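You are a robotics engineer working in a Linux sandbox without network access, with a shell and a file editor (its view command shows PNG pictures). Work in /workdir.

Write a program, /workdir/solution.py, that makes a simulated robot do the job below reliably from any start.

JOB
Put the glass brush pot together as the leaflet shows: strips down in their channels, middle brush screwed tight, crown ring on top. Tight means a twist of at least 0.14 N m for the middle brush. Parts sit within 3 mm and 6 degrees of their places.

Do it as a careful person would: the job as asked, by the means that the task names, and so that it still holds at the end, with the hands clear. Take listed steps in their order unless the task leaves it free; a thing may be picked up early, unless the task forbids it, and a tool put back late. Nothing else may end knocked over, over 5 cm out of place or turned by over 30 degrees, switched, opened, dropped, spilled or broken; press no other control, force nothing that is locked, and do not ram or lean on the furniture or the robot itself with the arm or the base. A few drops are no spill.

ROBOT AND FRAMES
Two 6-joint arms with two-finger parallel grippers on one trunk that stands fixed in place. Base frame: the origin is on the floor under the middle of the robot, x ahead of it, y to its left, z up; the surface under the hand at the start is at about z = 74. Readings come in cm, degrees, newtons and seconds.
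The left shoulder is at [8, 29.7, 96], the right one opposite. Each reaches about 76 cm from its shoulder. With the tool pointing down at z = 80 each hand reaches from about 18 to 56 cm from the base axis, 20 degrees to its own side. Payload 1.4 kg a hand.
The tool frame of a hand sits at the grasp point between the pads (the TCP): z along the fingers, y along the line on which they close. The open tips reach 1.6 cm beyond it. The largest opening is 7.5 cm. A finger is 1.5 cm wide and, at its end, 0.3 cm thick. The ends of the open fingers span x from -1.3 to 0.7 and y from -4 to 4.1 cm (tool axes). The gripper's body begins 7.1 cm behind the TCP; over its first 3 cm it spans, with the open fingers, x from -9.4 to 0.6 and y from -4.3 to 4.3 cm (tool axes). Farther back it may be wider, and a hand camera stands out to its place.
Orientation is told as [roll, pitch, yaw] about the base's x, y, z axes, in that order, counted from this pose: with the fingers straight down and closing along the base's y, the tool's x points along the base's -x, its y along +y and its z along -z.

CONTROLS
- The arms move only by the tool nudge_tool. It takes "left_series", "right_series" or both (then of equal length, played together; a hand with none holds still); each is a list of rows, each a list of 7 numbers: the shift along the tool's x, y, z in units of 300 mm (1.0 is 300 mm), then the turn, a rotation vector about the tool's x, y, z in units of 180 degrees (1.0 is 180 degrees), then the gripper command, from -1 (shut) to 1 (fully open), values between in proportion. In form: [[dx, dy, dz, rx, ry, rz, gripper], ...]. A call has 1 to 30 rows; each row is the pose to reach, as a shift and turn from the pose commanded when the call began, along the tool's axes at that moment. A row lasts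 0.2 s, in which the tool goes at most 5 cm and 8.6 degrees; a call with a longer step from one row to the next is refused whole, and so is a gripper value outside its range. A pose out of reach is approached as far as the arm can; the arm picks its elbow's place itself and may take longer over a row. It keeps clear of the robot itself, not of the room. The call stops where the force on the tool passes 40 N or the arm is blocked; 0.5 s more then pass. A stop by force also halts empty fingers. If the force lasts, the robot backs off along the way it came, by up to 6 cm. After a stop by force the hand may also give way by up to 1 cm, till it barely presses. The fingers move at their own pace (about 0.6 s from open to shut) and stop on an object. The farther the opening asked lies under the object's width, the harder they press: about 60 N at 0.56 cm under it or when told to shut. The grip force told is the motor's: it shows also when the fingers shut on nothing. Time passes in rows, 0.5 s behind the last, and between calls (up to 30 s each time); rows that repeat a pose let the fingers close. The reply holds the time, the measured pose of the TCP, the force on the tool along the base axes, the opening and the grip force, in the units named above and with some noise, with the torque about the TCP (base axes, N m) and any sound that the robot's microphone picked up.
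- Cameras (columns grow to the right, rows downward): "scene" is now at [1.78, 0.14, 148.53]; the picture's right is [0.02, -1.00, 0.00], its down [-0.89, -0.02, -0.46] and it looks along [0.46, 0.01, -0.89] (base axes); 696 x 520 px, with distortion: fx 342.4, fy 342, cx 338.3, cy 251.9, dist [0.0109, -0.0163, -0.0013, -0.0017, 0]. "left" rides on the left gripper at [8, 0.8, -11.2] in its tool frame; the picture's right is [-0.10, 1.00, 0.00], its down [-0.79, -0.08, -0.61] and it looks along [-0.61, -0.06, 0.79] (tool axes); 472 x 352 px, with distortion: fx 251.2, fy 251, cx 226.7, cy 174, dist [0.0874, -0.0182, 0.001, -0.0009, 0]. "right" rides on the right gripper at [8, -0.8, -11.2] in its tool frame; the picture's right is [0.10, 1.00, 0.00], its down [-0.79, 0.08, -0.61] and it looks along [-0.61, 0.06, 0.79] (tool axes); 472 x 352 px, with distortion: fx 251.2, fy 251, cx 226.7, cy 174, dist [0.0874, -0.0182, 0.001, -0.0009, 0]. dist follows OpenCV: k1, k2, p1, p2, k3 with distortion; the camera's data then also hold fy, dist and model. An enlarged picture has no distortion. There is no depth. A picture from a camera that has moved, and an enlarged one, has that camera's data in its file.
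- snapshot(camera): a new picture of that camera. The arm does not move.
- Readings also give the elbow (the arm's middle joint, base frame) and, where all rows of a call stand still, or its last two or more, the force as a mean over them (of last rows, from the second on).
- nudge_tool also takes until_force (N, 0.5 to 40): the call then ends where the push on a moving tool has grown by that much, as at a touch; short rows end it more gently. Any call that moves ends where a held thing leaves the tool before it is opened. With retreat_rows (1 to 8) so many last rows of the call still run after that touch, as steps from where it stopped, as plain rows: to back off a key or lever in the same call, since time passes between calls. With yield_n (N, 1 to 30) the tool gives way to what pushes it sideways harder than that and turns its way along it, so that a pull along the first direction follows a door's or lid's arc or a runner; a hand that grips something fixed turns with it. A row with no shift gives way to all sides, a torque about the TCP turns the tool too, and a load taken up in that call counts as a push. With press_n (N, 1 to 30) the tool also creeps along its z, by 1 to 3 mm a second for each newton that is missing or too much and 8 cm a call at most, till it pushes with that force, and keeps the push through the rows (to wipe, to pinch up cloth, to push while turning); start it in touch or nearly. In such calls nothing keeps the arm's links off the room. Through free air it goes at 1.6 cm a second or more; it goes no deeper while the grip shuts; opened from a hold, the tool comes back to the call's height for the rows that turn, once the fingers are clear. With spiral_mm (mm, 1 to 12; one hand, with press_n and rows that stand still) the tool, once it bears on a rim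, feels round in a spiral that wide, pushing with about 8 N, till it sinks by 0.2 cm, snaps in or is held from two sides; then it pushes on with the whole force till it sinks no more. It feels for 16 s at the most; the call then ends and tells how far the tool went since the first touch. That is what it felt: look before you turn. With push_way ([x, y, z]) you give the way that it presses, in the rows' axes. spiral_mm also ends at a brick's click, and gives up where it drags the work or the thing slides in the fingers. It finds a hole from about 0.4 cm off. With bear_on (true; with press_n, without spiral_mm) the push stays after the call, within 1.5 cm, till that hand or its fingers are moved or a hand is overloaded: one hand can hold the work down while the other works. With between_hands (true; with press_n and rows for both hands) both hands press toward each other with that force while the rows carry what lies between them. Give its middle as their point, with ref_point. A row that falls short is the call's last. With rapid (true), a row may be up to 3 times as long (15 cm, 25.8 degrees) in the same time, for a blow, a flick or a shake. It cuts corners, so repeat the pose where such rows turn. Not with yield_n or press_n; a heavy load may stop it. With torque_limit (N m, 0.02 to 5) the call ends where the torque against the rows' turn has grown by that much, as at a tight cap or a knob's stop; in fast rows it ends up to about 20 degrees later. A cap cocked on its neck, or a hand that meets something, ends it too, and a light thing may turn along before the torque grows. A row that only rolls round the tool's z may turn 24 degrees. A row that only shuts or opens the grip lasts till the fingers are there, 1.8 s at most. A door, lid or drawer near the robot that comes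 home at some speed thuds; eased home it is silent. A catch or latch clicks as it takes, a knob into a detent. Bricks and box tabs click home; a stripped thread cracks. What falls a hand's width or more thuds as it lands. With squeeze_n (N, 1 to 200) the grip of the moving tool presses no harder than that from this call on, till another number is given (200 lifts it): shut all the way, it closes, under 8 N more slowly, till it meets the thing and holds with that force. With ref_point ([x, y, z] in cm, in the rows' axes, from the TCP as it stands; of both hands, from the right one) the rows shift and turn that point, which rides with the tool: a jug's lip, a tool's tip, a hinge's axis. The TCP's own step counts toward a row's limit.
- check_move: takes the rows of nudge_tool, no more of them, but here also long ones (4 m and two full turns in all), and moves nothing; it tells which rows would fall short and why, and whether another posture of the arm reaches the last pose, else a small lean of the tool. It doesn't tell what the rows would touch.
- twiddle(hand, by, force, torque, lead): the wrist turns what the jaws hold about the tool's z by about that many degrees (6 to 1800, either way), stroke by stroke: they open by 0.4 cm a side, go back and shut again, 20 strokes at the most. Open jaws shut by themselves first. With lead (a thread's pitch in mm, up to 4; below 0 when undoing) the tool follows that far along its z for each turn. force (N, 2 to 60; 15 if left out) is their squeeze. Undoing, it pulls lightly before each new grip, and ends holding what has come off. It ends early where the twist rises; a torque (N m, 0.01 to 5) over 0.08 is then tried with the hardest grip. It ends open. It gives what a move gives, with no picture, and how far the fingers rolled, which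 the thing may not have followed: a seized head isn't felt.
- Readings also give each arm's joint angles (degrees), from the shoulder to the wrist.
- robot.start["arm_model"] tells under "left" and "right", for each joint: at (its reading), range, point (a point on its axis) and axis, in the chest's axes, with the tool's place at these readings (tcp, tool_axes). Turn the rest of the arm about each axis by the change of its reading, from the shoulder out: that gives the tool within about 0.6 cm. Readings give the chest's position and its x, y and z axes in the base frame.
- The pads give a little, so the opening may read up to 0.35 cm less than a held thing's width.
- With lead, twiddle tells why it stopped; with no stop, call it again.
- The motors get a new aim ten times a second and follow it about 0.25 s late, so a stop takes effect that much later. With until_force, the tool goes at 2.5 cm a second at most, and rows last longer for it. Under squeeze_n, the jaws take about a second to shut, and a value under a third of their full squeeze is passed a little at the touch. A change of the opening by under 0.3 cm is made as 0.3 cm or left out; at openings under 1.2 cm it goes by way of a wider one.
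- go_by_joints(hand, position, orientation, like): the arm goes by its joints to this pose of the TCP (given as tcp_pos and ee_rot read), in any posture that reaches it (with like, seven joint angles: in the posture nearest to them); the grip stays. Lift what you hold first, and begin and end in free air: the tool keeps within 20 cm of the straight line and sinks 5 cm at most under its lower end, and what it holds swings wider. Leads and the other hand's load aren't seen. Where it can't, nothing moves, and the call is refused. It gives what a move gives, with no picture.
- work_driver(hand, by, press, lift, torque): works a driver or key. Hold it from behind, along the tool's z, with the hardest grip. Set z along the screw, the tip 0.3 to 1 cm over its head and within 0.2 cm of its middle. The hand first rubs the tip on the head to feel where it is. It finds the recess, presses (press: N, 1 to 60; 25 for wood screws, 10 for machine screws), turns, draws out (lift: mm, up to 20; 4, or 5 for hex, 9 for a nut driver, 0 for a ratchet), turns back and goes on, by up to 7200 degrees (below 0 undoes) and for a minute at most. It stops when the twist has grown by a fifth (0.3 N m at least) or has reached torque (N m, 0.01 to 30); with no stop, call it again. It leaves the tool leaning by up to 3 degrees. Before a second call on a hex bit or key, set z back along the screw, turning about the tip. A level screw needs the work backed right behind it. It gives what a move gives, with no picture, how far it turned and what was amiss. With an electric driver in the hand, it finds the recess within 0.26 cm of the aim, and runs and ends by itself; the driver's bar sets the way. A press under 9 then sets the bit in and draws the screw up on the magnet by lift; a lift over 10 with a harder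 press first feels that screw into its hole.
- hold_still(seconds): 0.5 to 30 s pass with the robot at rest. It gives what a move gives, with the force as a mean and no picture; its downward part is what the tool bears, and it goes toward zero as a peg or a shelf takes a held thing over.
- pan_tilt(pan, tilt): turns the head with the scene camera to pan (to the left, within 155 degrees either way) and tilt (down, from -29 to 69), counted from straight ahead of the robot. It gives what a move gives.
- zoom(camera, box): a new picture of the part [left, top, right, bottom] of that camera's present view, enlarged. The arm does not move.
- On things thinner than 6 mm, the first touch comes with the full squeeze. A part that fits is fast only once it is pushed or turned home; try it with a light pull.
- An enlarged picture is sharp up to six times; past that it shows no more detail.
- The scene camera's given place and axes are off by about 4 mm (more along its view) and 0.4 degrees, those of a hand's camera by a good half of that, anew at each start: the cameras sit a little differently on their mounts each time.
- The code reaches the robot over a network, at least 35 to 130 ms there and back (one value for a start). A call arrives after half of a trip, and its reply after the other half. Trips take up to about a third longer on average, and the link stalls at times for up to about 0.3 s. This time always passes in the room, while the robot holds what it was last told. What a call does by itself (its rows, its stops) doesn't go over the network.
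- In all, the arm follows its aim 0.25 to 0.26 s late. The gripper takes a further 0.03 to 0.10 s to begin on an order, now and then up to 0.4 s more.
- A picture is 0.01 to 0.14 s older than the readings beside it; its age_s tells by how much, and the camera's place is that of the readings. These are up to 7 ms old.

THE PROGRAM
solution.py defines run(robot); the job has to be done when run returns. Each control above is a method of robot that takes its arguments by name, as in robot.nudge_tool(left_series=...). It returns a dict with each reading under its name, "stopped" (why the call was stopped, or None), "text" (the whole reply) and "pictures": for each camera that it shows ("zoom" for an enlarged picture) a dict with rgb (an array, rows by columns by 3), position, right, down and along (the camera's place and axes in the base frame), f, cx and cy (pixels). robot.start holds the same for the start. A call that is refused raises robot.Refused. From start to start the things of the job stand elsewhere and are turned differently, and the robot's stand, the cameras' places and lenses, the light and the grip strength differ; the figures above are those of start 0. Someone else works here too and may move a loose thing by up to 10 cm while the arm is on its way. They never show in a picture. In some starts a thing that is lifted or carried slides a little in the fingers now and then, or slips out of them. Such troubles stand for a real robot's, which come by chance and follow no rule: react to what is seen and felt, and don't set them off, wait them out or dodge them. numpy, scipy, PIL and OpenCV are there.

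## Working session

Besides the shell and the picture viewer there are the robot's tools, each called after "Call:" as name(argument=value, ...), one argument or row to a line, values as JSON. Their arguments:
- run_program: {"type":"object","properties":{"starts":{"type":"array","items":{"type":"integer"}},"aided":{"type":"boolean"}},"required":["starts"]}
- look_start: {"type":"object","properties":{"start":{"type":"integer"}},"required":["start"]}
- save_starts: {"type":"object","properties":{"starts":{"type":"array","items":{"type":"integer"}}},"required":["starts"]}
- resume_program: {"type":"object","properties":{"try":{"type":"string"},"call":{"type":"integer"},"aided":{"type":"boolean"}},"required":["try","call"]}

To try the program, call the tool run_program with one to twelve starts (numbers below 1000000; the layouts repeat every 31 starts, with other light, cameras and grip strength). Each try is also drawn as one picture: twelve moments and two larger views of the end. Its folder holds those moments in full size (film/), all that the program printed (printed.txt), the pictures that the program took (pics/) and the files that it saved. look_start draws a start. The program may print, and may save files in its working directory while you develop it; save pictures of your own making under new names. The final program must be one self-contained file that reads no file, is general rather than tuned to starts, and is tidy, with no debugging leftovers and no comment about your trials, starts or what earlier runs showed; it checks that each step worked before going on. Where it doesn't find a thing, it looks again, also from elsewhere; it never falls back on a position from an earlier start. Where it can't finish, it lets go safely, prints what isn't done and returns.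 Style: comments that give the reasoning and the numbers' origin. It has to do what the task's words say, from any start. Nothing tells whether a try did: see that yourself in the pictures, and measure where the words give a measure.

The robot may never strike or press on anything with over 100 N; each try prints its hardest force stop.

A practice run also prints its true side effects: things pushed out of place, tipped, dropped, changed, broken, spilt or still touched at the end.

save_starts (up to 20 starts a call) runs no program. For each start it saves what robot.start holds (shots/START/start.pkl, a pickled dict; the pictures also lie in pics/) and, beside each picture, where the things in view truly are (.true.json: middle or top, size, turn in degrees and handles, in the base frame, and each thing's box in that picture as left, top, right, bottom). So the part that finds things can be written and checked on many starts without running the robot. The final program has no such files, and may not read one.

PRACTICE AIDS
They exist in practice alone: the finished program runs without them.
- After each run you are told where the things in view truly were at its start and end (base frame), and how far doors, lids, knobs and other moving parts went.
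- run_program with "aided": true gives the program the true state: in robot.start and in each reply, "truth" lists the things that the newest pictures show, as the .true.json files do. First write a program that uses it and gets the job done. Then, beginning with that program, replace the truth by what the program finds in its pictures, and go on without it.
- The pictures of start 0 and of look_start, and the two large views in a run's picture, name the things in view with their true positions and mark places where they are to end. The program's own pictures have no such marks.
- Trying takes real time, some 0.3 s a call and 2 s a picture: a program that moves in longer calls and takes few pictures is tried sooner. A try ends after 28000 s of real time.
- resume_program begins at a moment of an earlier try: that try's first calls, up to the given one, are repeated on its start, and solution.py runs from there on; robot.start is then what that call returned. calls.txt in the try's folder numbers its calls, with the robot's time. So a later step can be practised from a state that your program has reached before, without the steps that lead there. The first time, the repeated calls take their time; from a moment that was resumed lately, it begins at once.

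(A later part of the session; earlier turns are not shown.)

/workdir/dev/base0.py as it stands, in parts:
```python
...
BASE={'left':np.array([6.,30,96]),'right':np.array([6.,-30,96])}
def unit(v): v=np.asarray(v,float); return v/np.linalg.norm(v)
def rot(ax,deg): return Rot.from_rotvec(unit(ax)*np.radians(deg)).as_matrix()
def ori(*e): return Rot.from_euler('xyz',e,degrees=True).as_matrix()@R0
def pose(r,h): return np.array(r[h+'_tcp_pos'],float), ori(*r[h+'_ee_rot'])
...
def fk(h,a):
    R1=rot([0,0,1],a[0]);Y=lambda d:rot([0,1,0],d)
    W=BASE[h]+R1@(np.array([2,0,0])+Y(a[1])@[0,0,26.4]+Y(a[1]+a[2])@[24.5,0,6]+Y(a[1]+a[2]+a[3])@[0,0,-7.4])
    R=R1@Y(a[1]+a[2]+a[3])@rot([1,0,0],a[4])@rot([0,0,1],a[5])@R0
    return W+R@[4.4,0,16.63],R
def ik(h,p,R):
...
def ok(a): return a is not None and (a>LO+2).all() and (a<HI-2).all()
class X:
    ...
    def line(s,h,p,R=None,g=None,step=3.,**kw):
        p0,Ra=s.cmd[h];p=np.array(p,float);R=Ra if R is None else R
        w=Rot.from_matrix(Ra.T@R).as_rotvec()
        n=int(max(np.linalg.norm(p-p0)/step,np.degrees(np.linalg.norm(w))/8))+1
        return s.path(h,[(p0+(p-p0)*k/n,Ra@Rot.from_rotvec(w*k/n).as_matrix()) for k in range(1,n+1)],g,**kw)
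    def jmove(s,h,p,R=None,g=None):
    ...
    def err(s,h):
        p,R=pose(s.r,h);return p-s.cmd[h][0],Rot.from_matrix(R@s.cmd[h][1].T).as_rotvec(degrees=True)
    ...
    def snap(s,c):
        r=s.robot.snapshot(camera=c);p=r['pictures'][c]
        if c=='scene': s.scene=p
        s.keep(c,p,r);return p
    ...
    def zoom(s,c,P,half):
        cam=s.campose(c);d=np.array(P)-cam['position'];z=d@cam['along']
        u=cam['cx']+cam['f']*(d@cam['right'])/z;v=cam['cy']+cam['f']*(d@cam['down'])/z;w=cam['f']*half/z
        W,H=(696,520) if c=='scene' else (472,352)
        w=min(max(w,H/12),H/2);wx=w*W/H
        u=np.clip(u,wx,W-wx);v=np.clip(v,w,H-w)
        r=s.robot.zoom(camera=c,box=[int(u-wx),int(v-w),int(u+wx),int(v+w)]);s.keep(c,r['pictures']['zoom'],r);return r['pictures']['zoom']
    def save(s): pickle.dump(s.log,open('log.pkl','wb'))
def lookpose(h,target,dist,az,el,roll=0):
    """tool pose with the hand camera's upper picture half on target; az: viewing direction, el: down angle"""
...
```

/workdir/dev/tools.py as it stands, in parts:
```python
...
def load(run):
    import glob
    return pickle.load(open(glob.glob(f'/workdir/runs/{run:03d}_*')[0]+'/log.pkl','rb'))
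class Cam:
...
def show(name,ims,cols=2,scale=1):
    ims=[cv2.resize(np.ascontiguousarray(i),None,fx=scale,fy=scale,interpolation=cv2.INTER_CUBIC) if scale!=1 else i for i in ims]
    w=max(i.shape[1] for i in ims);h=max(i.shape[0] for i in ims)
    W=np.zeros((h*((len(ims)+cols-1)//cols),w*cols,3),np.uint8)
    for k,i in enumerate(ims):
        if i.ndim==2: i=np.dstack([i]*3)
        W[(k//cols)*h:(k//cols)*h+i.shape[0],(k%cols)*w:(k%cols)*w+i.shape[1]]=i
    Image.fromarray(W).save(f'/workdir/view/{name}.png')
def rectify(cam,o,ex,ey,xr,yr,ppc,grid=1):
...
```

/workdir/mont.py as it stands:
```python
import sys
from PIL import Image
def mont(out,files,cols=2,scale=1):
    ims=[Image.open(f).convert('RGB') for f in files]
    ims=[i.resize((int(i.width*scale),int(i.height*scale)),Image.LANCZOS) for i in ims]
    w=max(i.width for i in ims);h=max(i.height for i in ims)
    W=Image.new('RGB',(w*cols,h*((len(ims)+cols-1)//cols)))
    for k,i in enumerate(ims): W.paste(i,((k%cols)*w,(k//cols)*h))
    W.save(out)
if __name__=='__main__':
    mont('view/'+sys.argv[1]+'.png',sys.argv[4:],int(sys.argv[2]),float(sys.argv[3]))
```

View /workdir/view/a.png

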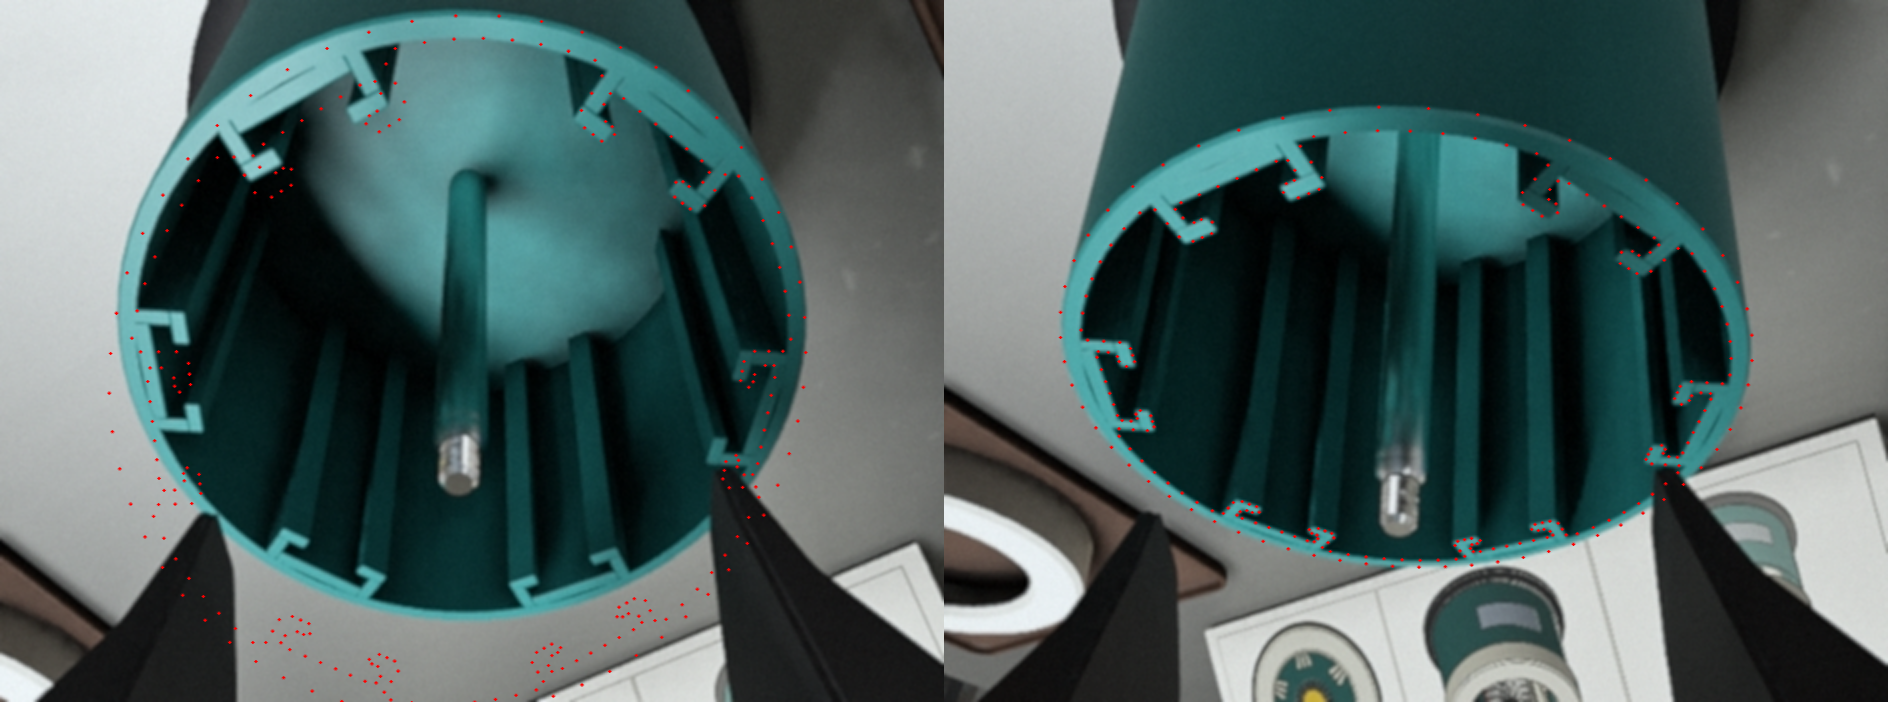

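```bash
cd /workdir; cat > dev/e2.py <<'E'
PARK={'right':np.array([-40,-15,10,-20,0,0.]),'left':np.array([46,-15,10,-20,0,0.])}
def run(robot):
    x=X(robot)
    for h in PARK: x.jmove(h,PARK[h])
    robot.pan_tilt(pan=0,tilt=58); x.snap('scene')
    pot=np.array([t['centre'] for t in robot.start['truth'] if t['name']=='brush pot'][0]);pot[2]=86.8
    x.zoom('scene',pot,10)
    rng=np.random.default_rng(0)
    for h in ('left','right'):
        az0=np.degrees(np.arctan2(*(pot-BASE[h])[1::-1]));n=0
        while n<14:
            p,R=lookpose(h,pot,rng.uniform(25,31),az0+rng.uniform(-75,75),rng.uniform(30,70),rng.uniform(-100,100));a=ik(h,p,R)
            if not ok(a) or not ok(a+4) or not ok(a-4) or p[2]<97: continue
            a0=ik(h,*x.cmd[h])
            if min(fk(h,a0+(a-a0)*t)[0][2] for t in np.linspace(0,1,20))<96: continue
            n+=1
            x.jmove(h,a);x.zoom(h,pot,12);x.log[-1]['from']=a0
            if n%3==0:
                for sg in (1,-1):
                    a0=a+sg*np.array([3,-2,-2,-3,4,4]);x.jmove(h,a0);x.jmove(h,a);x.zoom(h,pot,12);x.log[-1]['from']=a0
        x.jmove(h,PARK[h])
    # gripper from the side
    h='left';p=np.array([38,2,106.]);d=unit(p-x.scene['position']);z=unit(np.cross([1,0,0],d));z*=-np.sign(z[1])
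    for ydir in (d,-d,np.cross(d,z),-np.cross(d,z)):
        R=np.array([np.cross(ydir,z),ydir,z]).T;a=ik(h,p,R);print(a)
        if ok(a):
            x.jmove(h,a,g=1);x.zoom('scene',p-z*8,12);x.zoom('scene',p-z*3,6)
            x.line(h,x.cmd[h][0],g=-1);robot.hold_still(seconds=1);x.zoom('scene',p-z*8,12);x.zoom('scene',p-z*3,6)
    for g in (-1,-.6,-.3,0,.5,1):
        x.line(h,x.cmd[h][0],g=g);x.r=robot.hold_still(seconds=1);print(g,x.r['left_finger_gap'],x.r['left_gripper_force']);x.zoom(h,pose(x.r,h)[0],4)
    x.jmove(h,PARK[h])
    # is the pot loose?
    h='right';u=unit((pot-BASE[h])*[1,1,0]);az=np.degrees(np.arctan2(u[1],u[0]))
    R=ori(0,0,az-40);q=pot-rot([0,0,1],0)@np.array([0,11,0.])
    x.jmove(h,q+[0,0,10],R,g=-1);x.line(h,q+[0,0,-1]);print(x.r['text'])
    for k in range(8):
        x.line(h,x.cmd[h][0]+[0,.7,0]);print(*x.err(h),x.r['right_contact_force'])
    x.line(h,q);x.line(h,q+[0,0,10]);x.snap('scene')
    x.save()
E
cat dev/base0.py dev/e2.py > solution.py
```

```text
(no output)
```

Call:
run_program(
  starts=[0,3],
  aided=true,
)

```text
start 0: the program crashed; ended at 154 s after 144 calls; force stops 0; side effects: none; picture: runs/007_start0/film.png
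truly, at the start (base frame, cm): brush pot middle [41.4, 1.9, 82.1], turned 83.0 degrees; brush strip middle [34.2, 29.6, 75.5], turned -11.0 degrees; brush strip middle [51.4, 45.3, 75.1], turned -67.0 degrees; brush strip middle [24.8, 14.1, 75.7], turned -112.0 degrees; brush strip middle [29.8, 33.4, 75.9], turned -172.0 degrees; brush strip middle [60.5, 27.2, 75.6], turned 179.0 degrees; brush strip middle [37.0, 45.0, 75.1], turned 109.0 degrees; crown ring middle [49.0, -35.4, 75.9], turned -70.0 degrees; middle brush middle [25.4, -21.5, 76.5], turned -11.0 degrees; strip tray middle [42.6, 26.8, 76.2], turned -84.0 degrees
truly, at the end (base frame, cm): brush pot middle [41.4, 1.9, 82.1], turned 83.0 degrees; brush strip middle [34.2, 29.6, 75.5], turned -11.0 degrees; brush strip middle [51.4, 45.3, 75.1], turned -67.0 degrees; brush strip middle [24.8, 14.1, 75.7], turned -112.0 degrees; brush strip middle [29.8, 33.4, 75.9], turned -172.0 degrees; brush strip middle [60.5, 27.2, 75.6], turned 179.0 degrees; brush strip middle [37.0, 45.0, 75.1], turned 109.0 degrees; crown ring middle [49.0, -35.4, 75.9], turned -70.0 degrees; middle brush middle [25.4, -21.5, 76.5], turned -11.0 degrees; ring tray middle [47.9, -36.7, 76.7], turned -92.0 degrees; strip tray middle [42.6, 26.8, 76.2], turned -84.0 degrees
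[ -18.03   11.57   28.52 -121.52  -71.78   42.28]
[ -21.48    6.65   50.45 -139.84  -68.36 -136.32]
[ -17.88   18.2    36.66 -136.22  -71.92  132.21]
[ -21.58   -1.07   41.45 -123.15  -68.27  -46.29]
-1 0.0 45.6
-0.6 1.49 0.0
-0.3 2.59 0.0
0 3.71 0.2
0.5 5.6 0.0
1 7.51 0.0
Traceback (most recent call last):
  File "solution.py", line 122, in run
    x.jmove(h,q+[0,0,10],R,g=-1);x.line(h,q+[0,0,-1]);print(x.r['text'])
    ~~~~~~~^^^^^^^^^^^^^^^^^^^^^
  File "solution.py", line 52, in jmove
    assert ok(a1),a1
           ~~^^^^
AssertionError: [ 27.88  44.58 -44.64   0.06   0.   -25.86]

start 3: the program crashed; ended at 161 s after 144 calls; force stops 0; side effects: none; picture: runs/007_start3/film.png
truly, at the start (base frame, cm): brush pot middle [47.1, 0.8, 82.1], turned 101.0 degrees; brush strip middle [31.5, 50.7, 75.1], turned -179.0 degrees; brush strip middle [60.8, 24.5, 76.2], turned 64.0 degrees; brush strip middle [49.3, 27.7, 75.9], turned -72.0 degrees; brush strip middle [48.0, 15.0, 75.7], turned -4.0 degrees; brush strip middle [36.3, 32.6, 75.5], turned 20.0 degrees; brush strip middle [46.1, 32.9, 75.5], turned -46.0 degrees; crown ring middle [50.8, -26.9, 75.9], turned -88.0 degrees; middle brush middle [26.4, -26.7, 76.5], turned 170.0 degrees; ring tray middle [46.7, -25.5, 76.7], turned -88.0 degrees; strip tray middle [45.6, 31.9, 76.2], turned -82.0 degrees
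truly, at the end (base frame, cm): brush pot middle [47.1, 0.8, 82.1], turned 101.0 degrees; brush strip middle [31.5, 50.7, 75.1], turned -179.0 degrees; brush strip middle [60.8, 24.5, 76.2], turned 64.0 degrees; brush strip middle [49.3, 27.7, 75.9], turned -72.0 degrees; brush strip middle [48.0, 15.0, 75.7], turned -4.0 degrees; brush strip middle [36.3, 32.6, 75.5], turned 20.0 degrees; brush strip middle [46.1, 32.9, 75.5], turned -46.0 degrees; crown ring middle [50.8, -26.9, 75.9], turned -88.0 degrees; middle brush middle [26.4, -26.7, 76.5], turned 170.0 degrees; strip tray middle [45.6, 31.9, 76.2], turned -82.0 degrees; ring tray middle [46.7, -25.5, 76.7], turned -88.0 degrees
[ -18.03   11.57   28.52 -121.52  -71.78   42.29]
[ -21.48    6.65   50.45 -139.84  -68.36 -136.32]
[ -17.88   18.2    36.66 -136.22  -71.92  132.22]
[ -21.58   -1.07   41.45 -123.15  -68.27  -46.28]
-1 0.0 45.9
-0.6 1.5 0.1
-0.3 2.58 0.1
0 3.71 0.0
0.5 5.61 0.2
1 7.51 0.1
Traceback (most recent call last):
  File "solution.py", line 122, in run
    x.jmove(h,q+[0,0,10],R,g=-1);x.line(h,q+[0,0,-1]);print(x.r['text'])
    ~~~~~~~^^^^^^^^^^^^^^^^^^^^^
  File "solution.py", line 52, in jmove
    assert ok(a1),a1
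           ~~^^^^
AssertionError: None
```

```bash
cd /workdir; cat > dev/e3.py <<'E'
PARK={'right':np.array([-40,-15,10,-20,0,0.]),'left':np.array([46,-15,10,-20,0,0.])}
def run(robot):
    x=X(robot)
    for h in PARK: x.jmove(h,PARK[h])
    pot=np.array([t['centre'] for t in robot.start['truth'] if t['name']=='brush pot'][0]);pot[2]=86.8
    h='right'
    R=ori(0,-30,20);q=pot-np.array([0,11,0.])
    x.jmove(h,q+[0,0,10],R,g=-1);x.line(h,q+[0,0,-3]);print(x.r['text'])
    for k in range(9):
        x.line(h,x.cmd[h][0]+[0,.7,0]);print(*x.err(h),x.r['right_contact_force'])
    print(x.r['text'])
    x.line(h,q);x.line(h,q+[0,0,10])
E
cat dev/base0.py dev/e3.py > solution.py; P=runs/007_start0/pics; Z=($(ls $P/*zoom.png)); echo ${#Z[@]}; python3 mont.py a 2 1 ${Z[@]:45:2} ${Z[@]:49:2} ${Z[@]:47:1} ${Z[@]:51:1} ; python3 mont.py b 3 1 ${Z[@]:53:6}
```

```text
59
```

Call:
run_program(
  starts=[0],
  aided=true,
)

```text
start 0: the program ran to its end; ended at 20 s after 15 calls; force stops 0; side effects: none; picture: runs/008_start0/film.png
truly, at the start (base frame, cm): brush pot middle [41.4, 1.9, 82.1], turned 83.0 degrees; brush strip middle [34.2, 29.6, 75.5], turned -11.0 degrees; brush strip middle [51.4, 45.3, 75.1], turned -67.0 degrees; brush strip middle [24.8, 14.1, 75.7], turned -112.0 degrees; brush strip middle [29.8, 33.4, 75.9], turned -172.0 degrees; brush strip middle [60.5, 27.2, 75.6], turned 179.0 degrees; brush strip middle [37.0, 45.0, 75.1], turned 109.0 degrees; crown ring middle [49.0, -35.4, 75.9], turned -70.0 degrees; middle brush middle [25.4, -21.5, 76.5], turned -11.0 degrees; strip tray middle [42.6, 26.8, 76.2], turned -84.0 degrees
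truly, at the end (base frame, cm): brush pot middle [41.4, 1.9, 82.1], turned 83.0 degrees; brush strip middle [34.2, 29.6, 75.5], turned -11.0 degrees; brush strip middle [51.4, 45.3, 75.1], turned -67.0 degrees; brush strip middle [24.8, 14.1, 75.7], turned -112.0 degrees; brush strip middle [29.8, 33.4, 75.9], turned -172.0 degrees; brush strip middle [60.5, 27.2, 75.6], turned 179.0 degrees; brush strip middle [37.0, 45.0, 75.1], turned 109.0 degrees; crown ring middle [49.0, -35.4, 75.9], turned -70.0 degrees; middle brush middle [25.4, -21.5, 76.5], turned -11.0 degrees; ring tray middle [47.9, -36.7, 76.7], turned -92.0 degrees; brush pot leaflet middle [75.7, -11.3, 87.3], turned -88.0 degrees; strip tray middle [42.6, 26.8, 76.2], turned -84.0 degrees
t: 10.9
left_tcp_pos: [23.48, 48.23, 105.91]
left_ee_rot: [0.3, -24.8, 46.2]
left_contact_force: [-0.4, 0.2, 0.6]
left_wrist_torque: [-0.03, 0.04, 0.01]
left_finger_gap: 7.51
left_gripper_force: 0.1
left_joint angles: [-46.0, -14.8, 0.0, 99.9, 70.1, 90.3, 0.1]
left_elbow: [2.7, 26.6, 121.5]
right_tcp_pos: [41.36, -8.96, 83.93]
right_ee_rot: [0.4, -30.3, 19.8]
right_contact_force: [0.4, 1.0, 2.0]
right_wrist_torque: [-0.02, 0.12, -0.01]
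right_finger_gap: 0.0
right_gripper_force: 42.1
right_joint angles: [31.9, 21.6, 0.0, 114.8, 13.8, 95.6, 10.5]
right_elbow: [16.01, -23.81, 120.49]
right joints allow a turn about the tool's z of: [110.0, -130.0]
chest position: [0.0, -0.0, 96.0]
chest axes: [[1.0, 0.0, 0.0], [0.0, 1.0, 0.0], [0.0, 0.0, 1.0]]
head pan, tilt: [1.2, 62.8]
[-0.06 -0.01 -0.03] [ 0.28 -0.01  0.05] [-0.8, -1.5, -1.2]
[0.04 0.   0.09] [ 0.43 -0.16  0.1 ] [-2.0, -1.4, 0.8]
[ 0.   -0.08  0.04] [ 0.31 -0.1   0.05] [-1.9, -3.3, 1.5]
[-0.04 -0.76  0.08] [-0.84  0.02 -0.65] [-2.3, -4.8, 0.9]
[-0.05 -1.44  0.11] [-2.15  0.07 -1.34] [-3.2, -5.7, 1.8]
[-0.09 -2.15  0.16] [-3.55  0.31 -1.91] [-2.9, -7.8, 2.1]
[-0.12 -2.88  0.2 ] [-5.11  0.48 -2.56] [-5.2, -9.0, 3.6]
[-0.14 -3.6   0.24] [-6.37  0.55 -3.16] [-4.0, -9.8, 6.0]
[-0.18 -4.32  0.31] [-7.78  0.77 -3.59] [-5.4, -11.9, 6.1]
t: 17.8
left_tcp_pos: [23.48, 48.23, 105.91]
left_ee_rot: [0.3, -24.8, 46.2]
left_contact_force: [-0.5, 0.0, -0.3]
left_wrist_torque: [-0.01, 0.02, 0.02]
left_finger_gap: 7.51
left_gripper_force: 0.1
left_joint angles: [-46.0, -14.8, 0.0, 99.9, 70.1, 90.3, 0.1]
left_elbow: [2.7, 26.6, 121.5]
right_tcp_pos: [41.22, -7.12, 84.11]
right_ee_rot: [-8.0, -26.6, 20.2]
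right_contact_force: [-5.4, -11.9, 6.1]
right_wrist_torque: [0.42, -0.24, -0.05]
right_finger_gap: 0.0
right_gripper_force: 42.7
right_joint angles: [37.4, 27.2, 0.0, 104.7, 24.7, 105.3, 15.9]
right_elbow: [17.21, -21.4, 119.5]
right joints allow a turn about the tool's z of: [100.0, -140.0]
chest position: [-0.01, -0.02, 96.0]
chest axes: [[1.0, 0.0, 0.0002], [0.0, 1.0, 0.0002], [-0.0002, -0.0002, 1.0]]
head pan, tilt: [1.2, 62.8]
```

View /workdir/view/a.png

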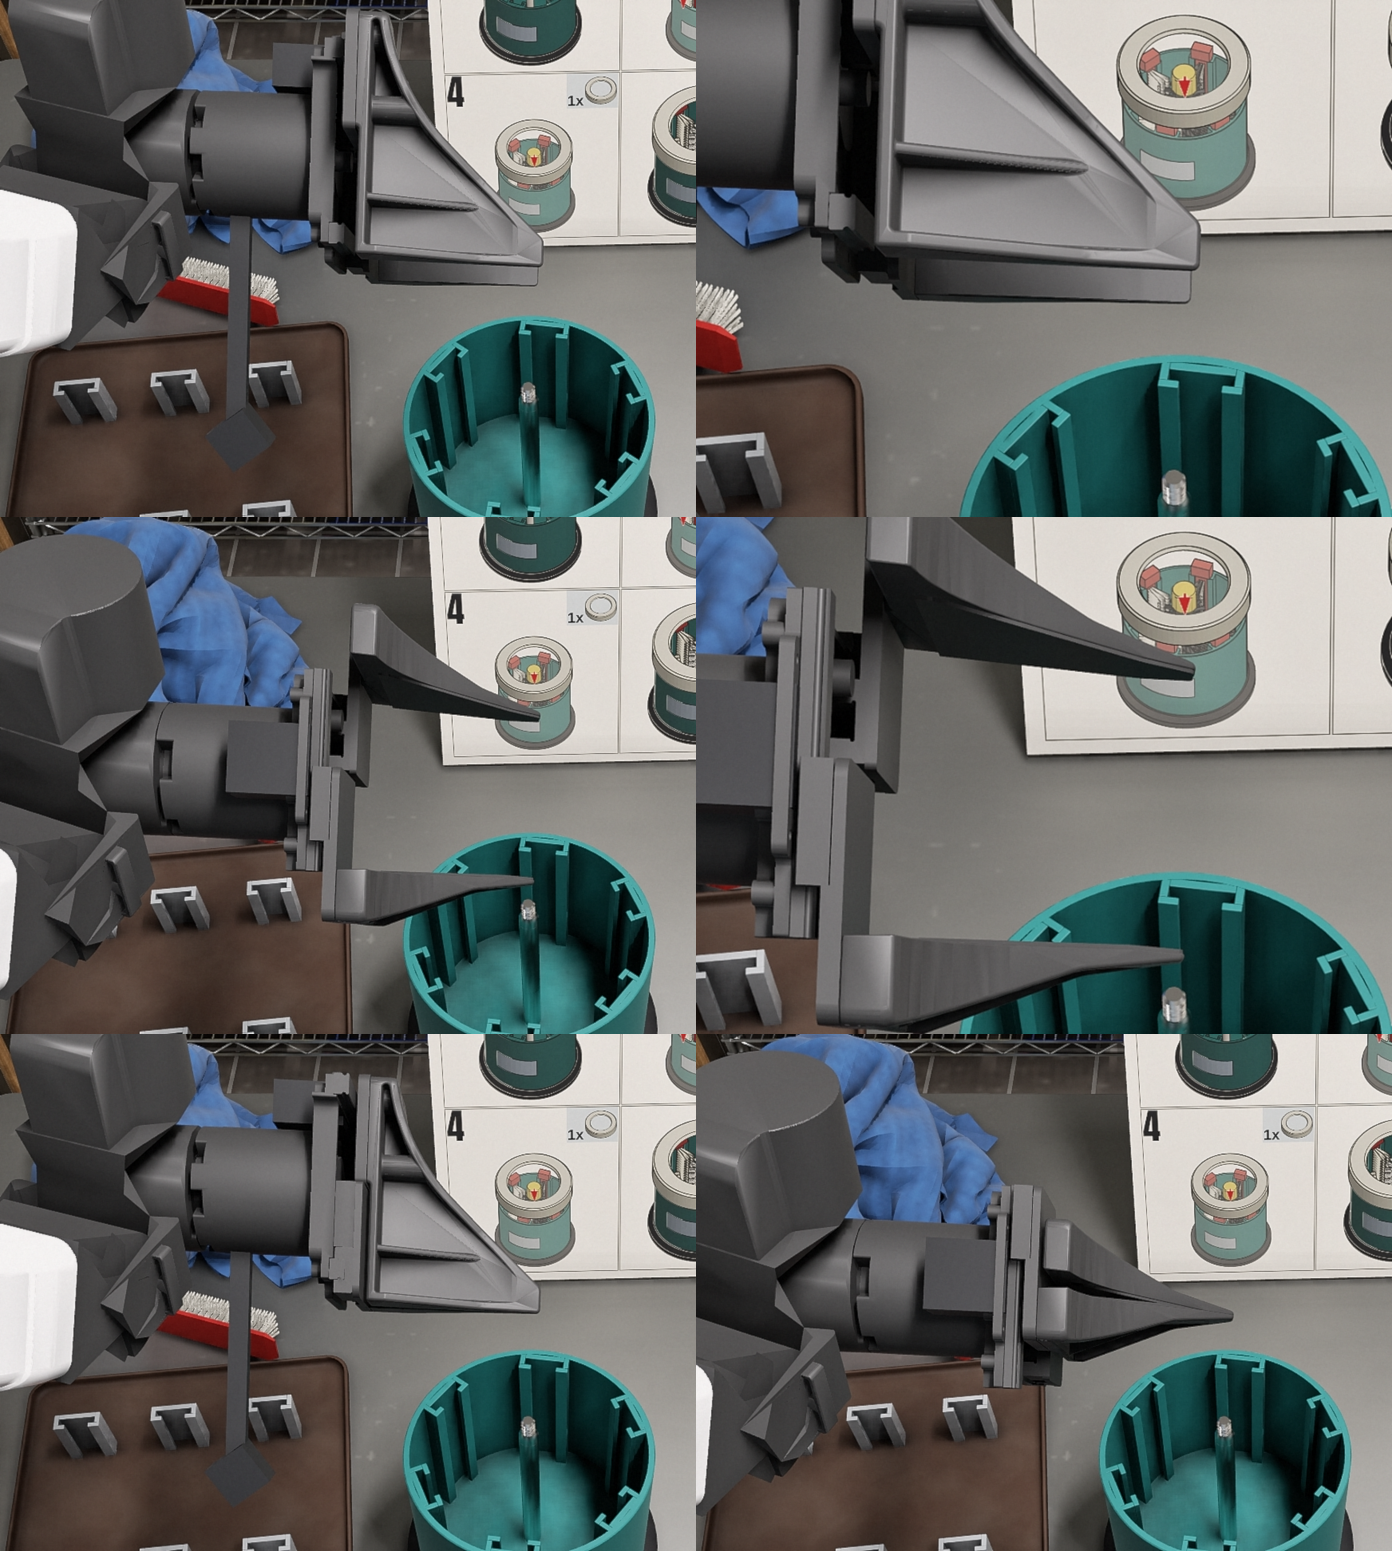

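View /workdir/view/b.png

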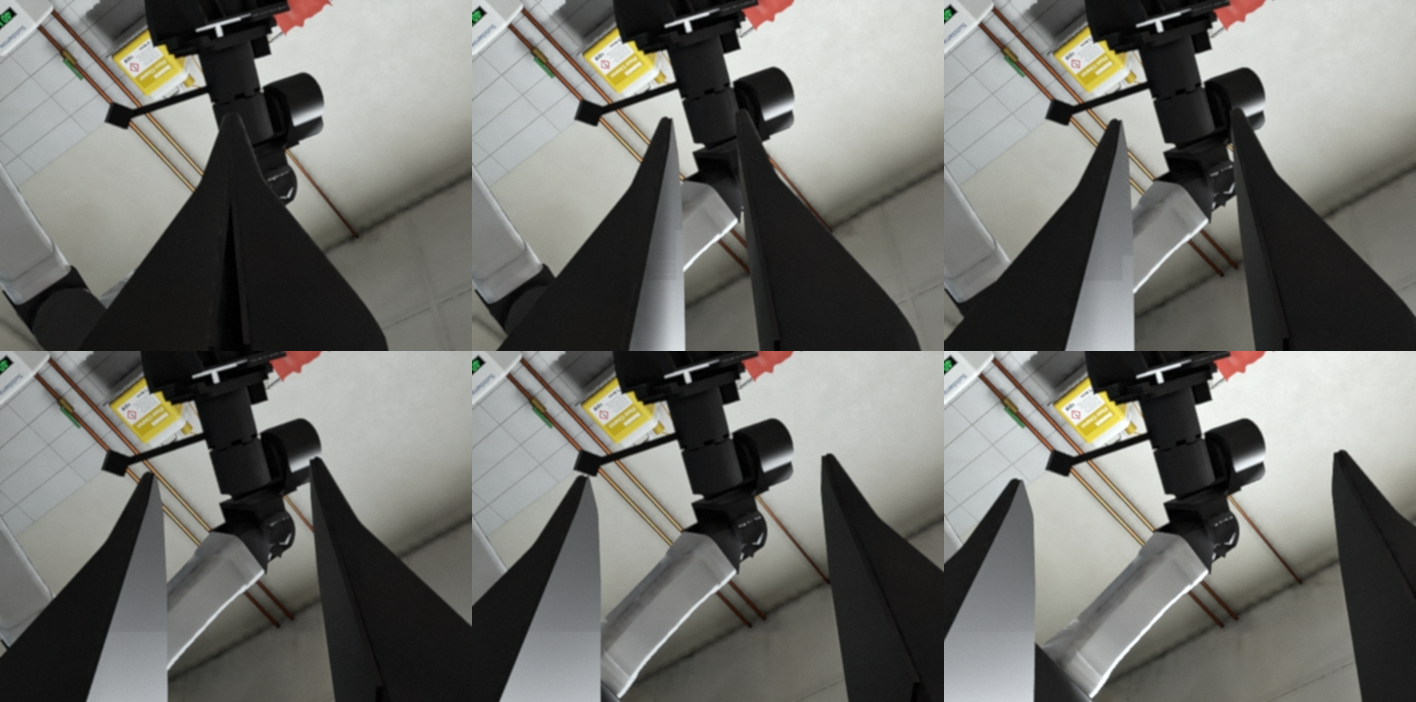

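```bash
cd /workdir; cat >> dev/tools.py <<'E'
import json,glob
def pics(run,start='*'):
    out=[]
    for f in sorted(glob.glob(f'/workdir/runs/{run:03d}_start{start}/pics/*.png')):
        p=json.load(open(f[:-4]+'.json'));p['rgb']=np.array(Image.open(f).convert('RGB'));p['file']=f;out.append(p)
    return out
E
cat > t.py <<'E'
from dev.fit0 import *
Z=[p for p in pics(7,0) if 'zoom' in p['file']]
p=np.array([38,2,106.]);c=Cam(Z[45]);d=unit(p-c.p);z=unit(np.cross([1,0,0],d));z*=-np.sign(z[1])
R=np.array([np.cross(d,z),d,z]).T
a=rectify(Cam(Z[47]),p,R[:,2],R[:,0]*-1,(-23,3),(-11,12),36)
y=-np.cross(d,z);R=np.array([np.cross(y,z),y,z]).T
b=rectify(Cam(Z[49]),p-R[:,0]*3,R[:,2],np.cross(d,z),(-23,3),(-11,12),36)
show('a',[a,b],2)
E
python3 t.py
```

```text
(no output)
```

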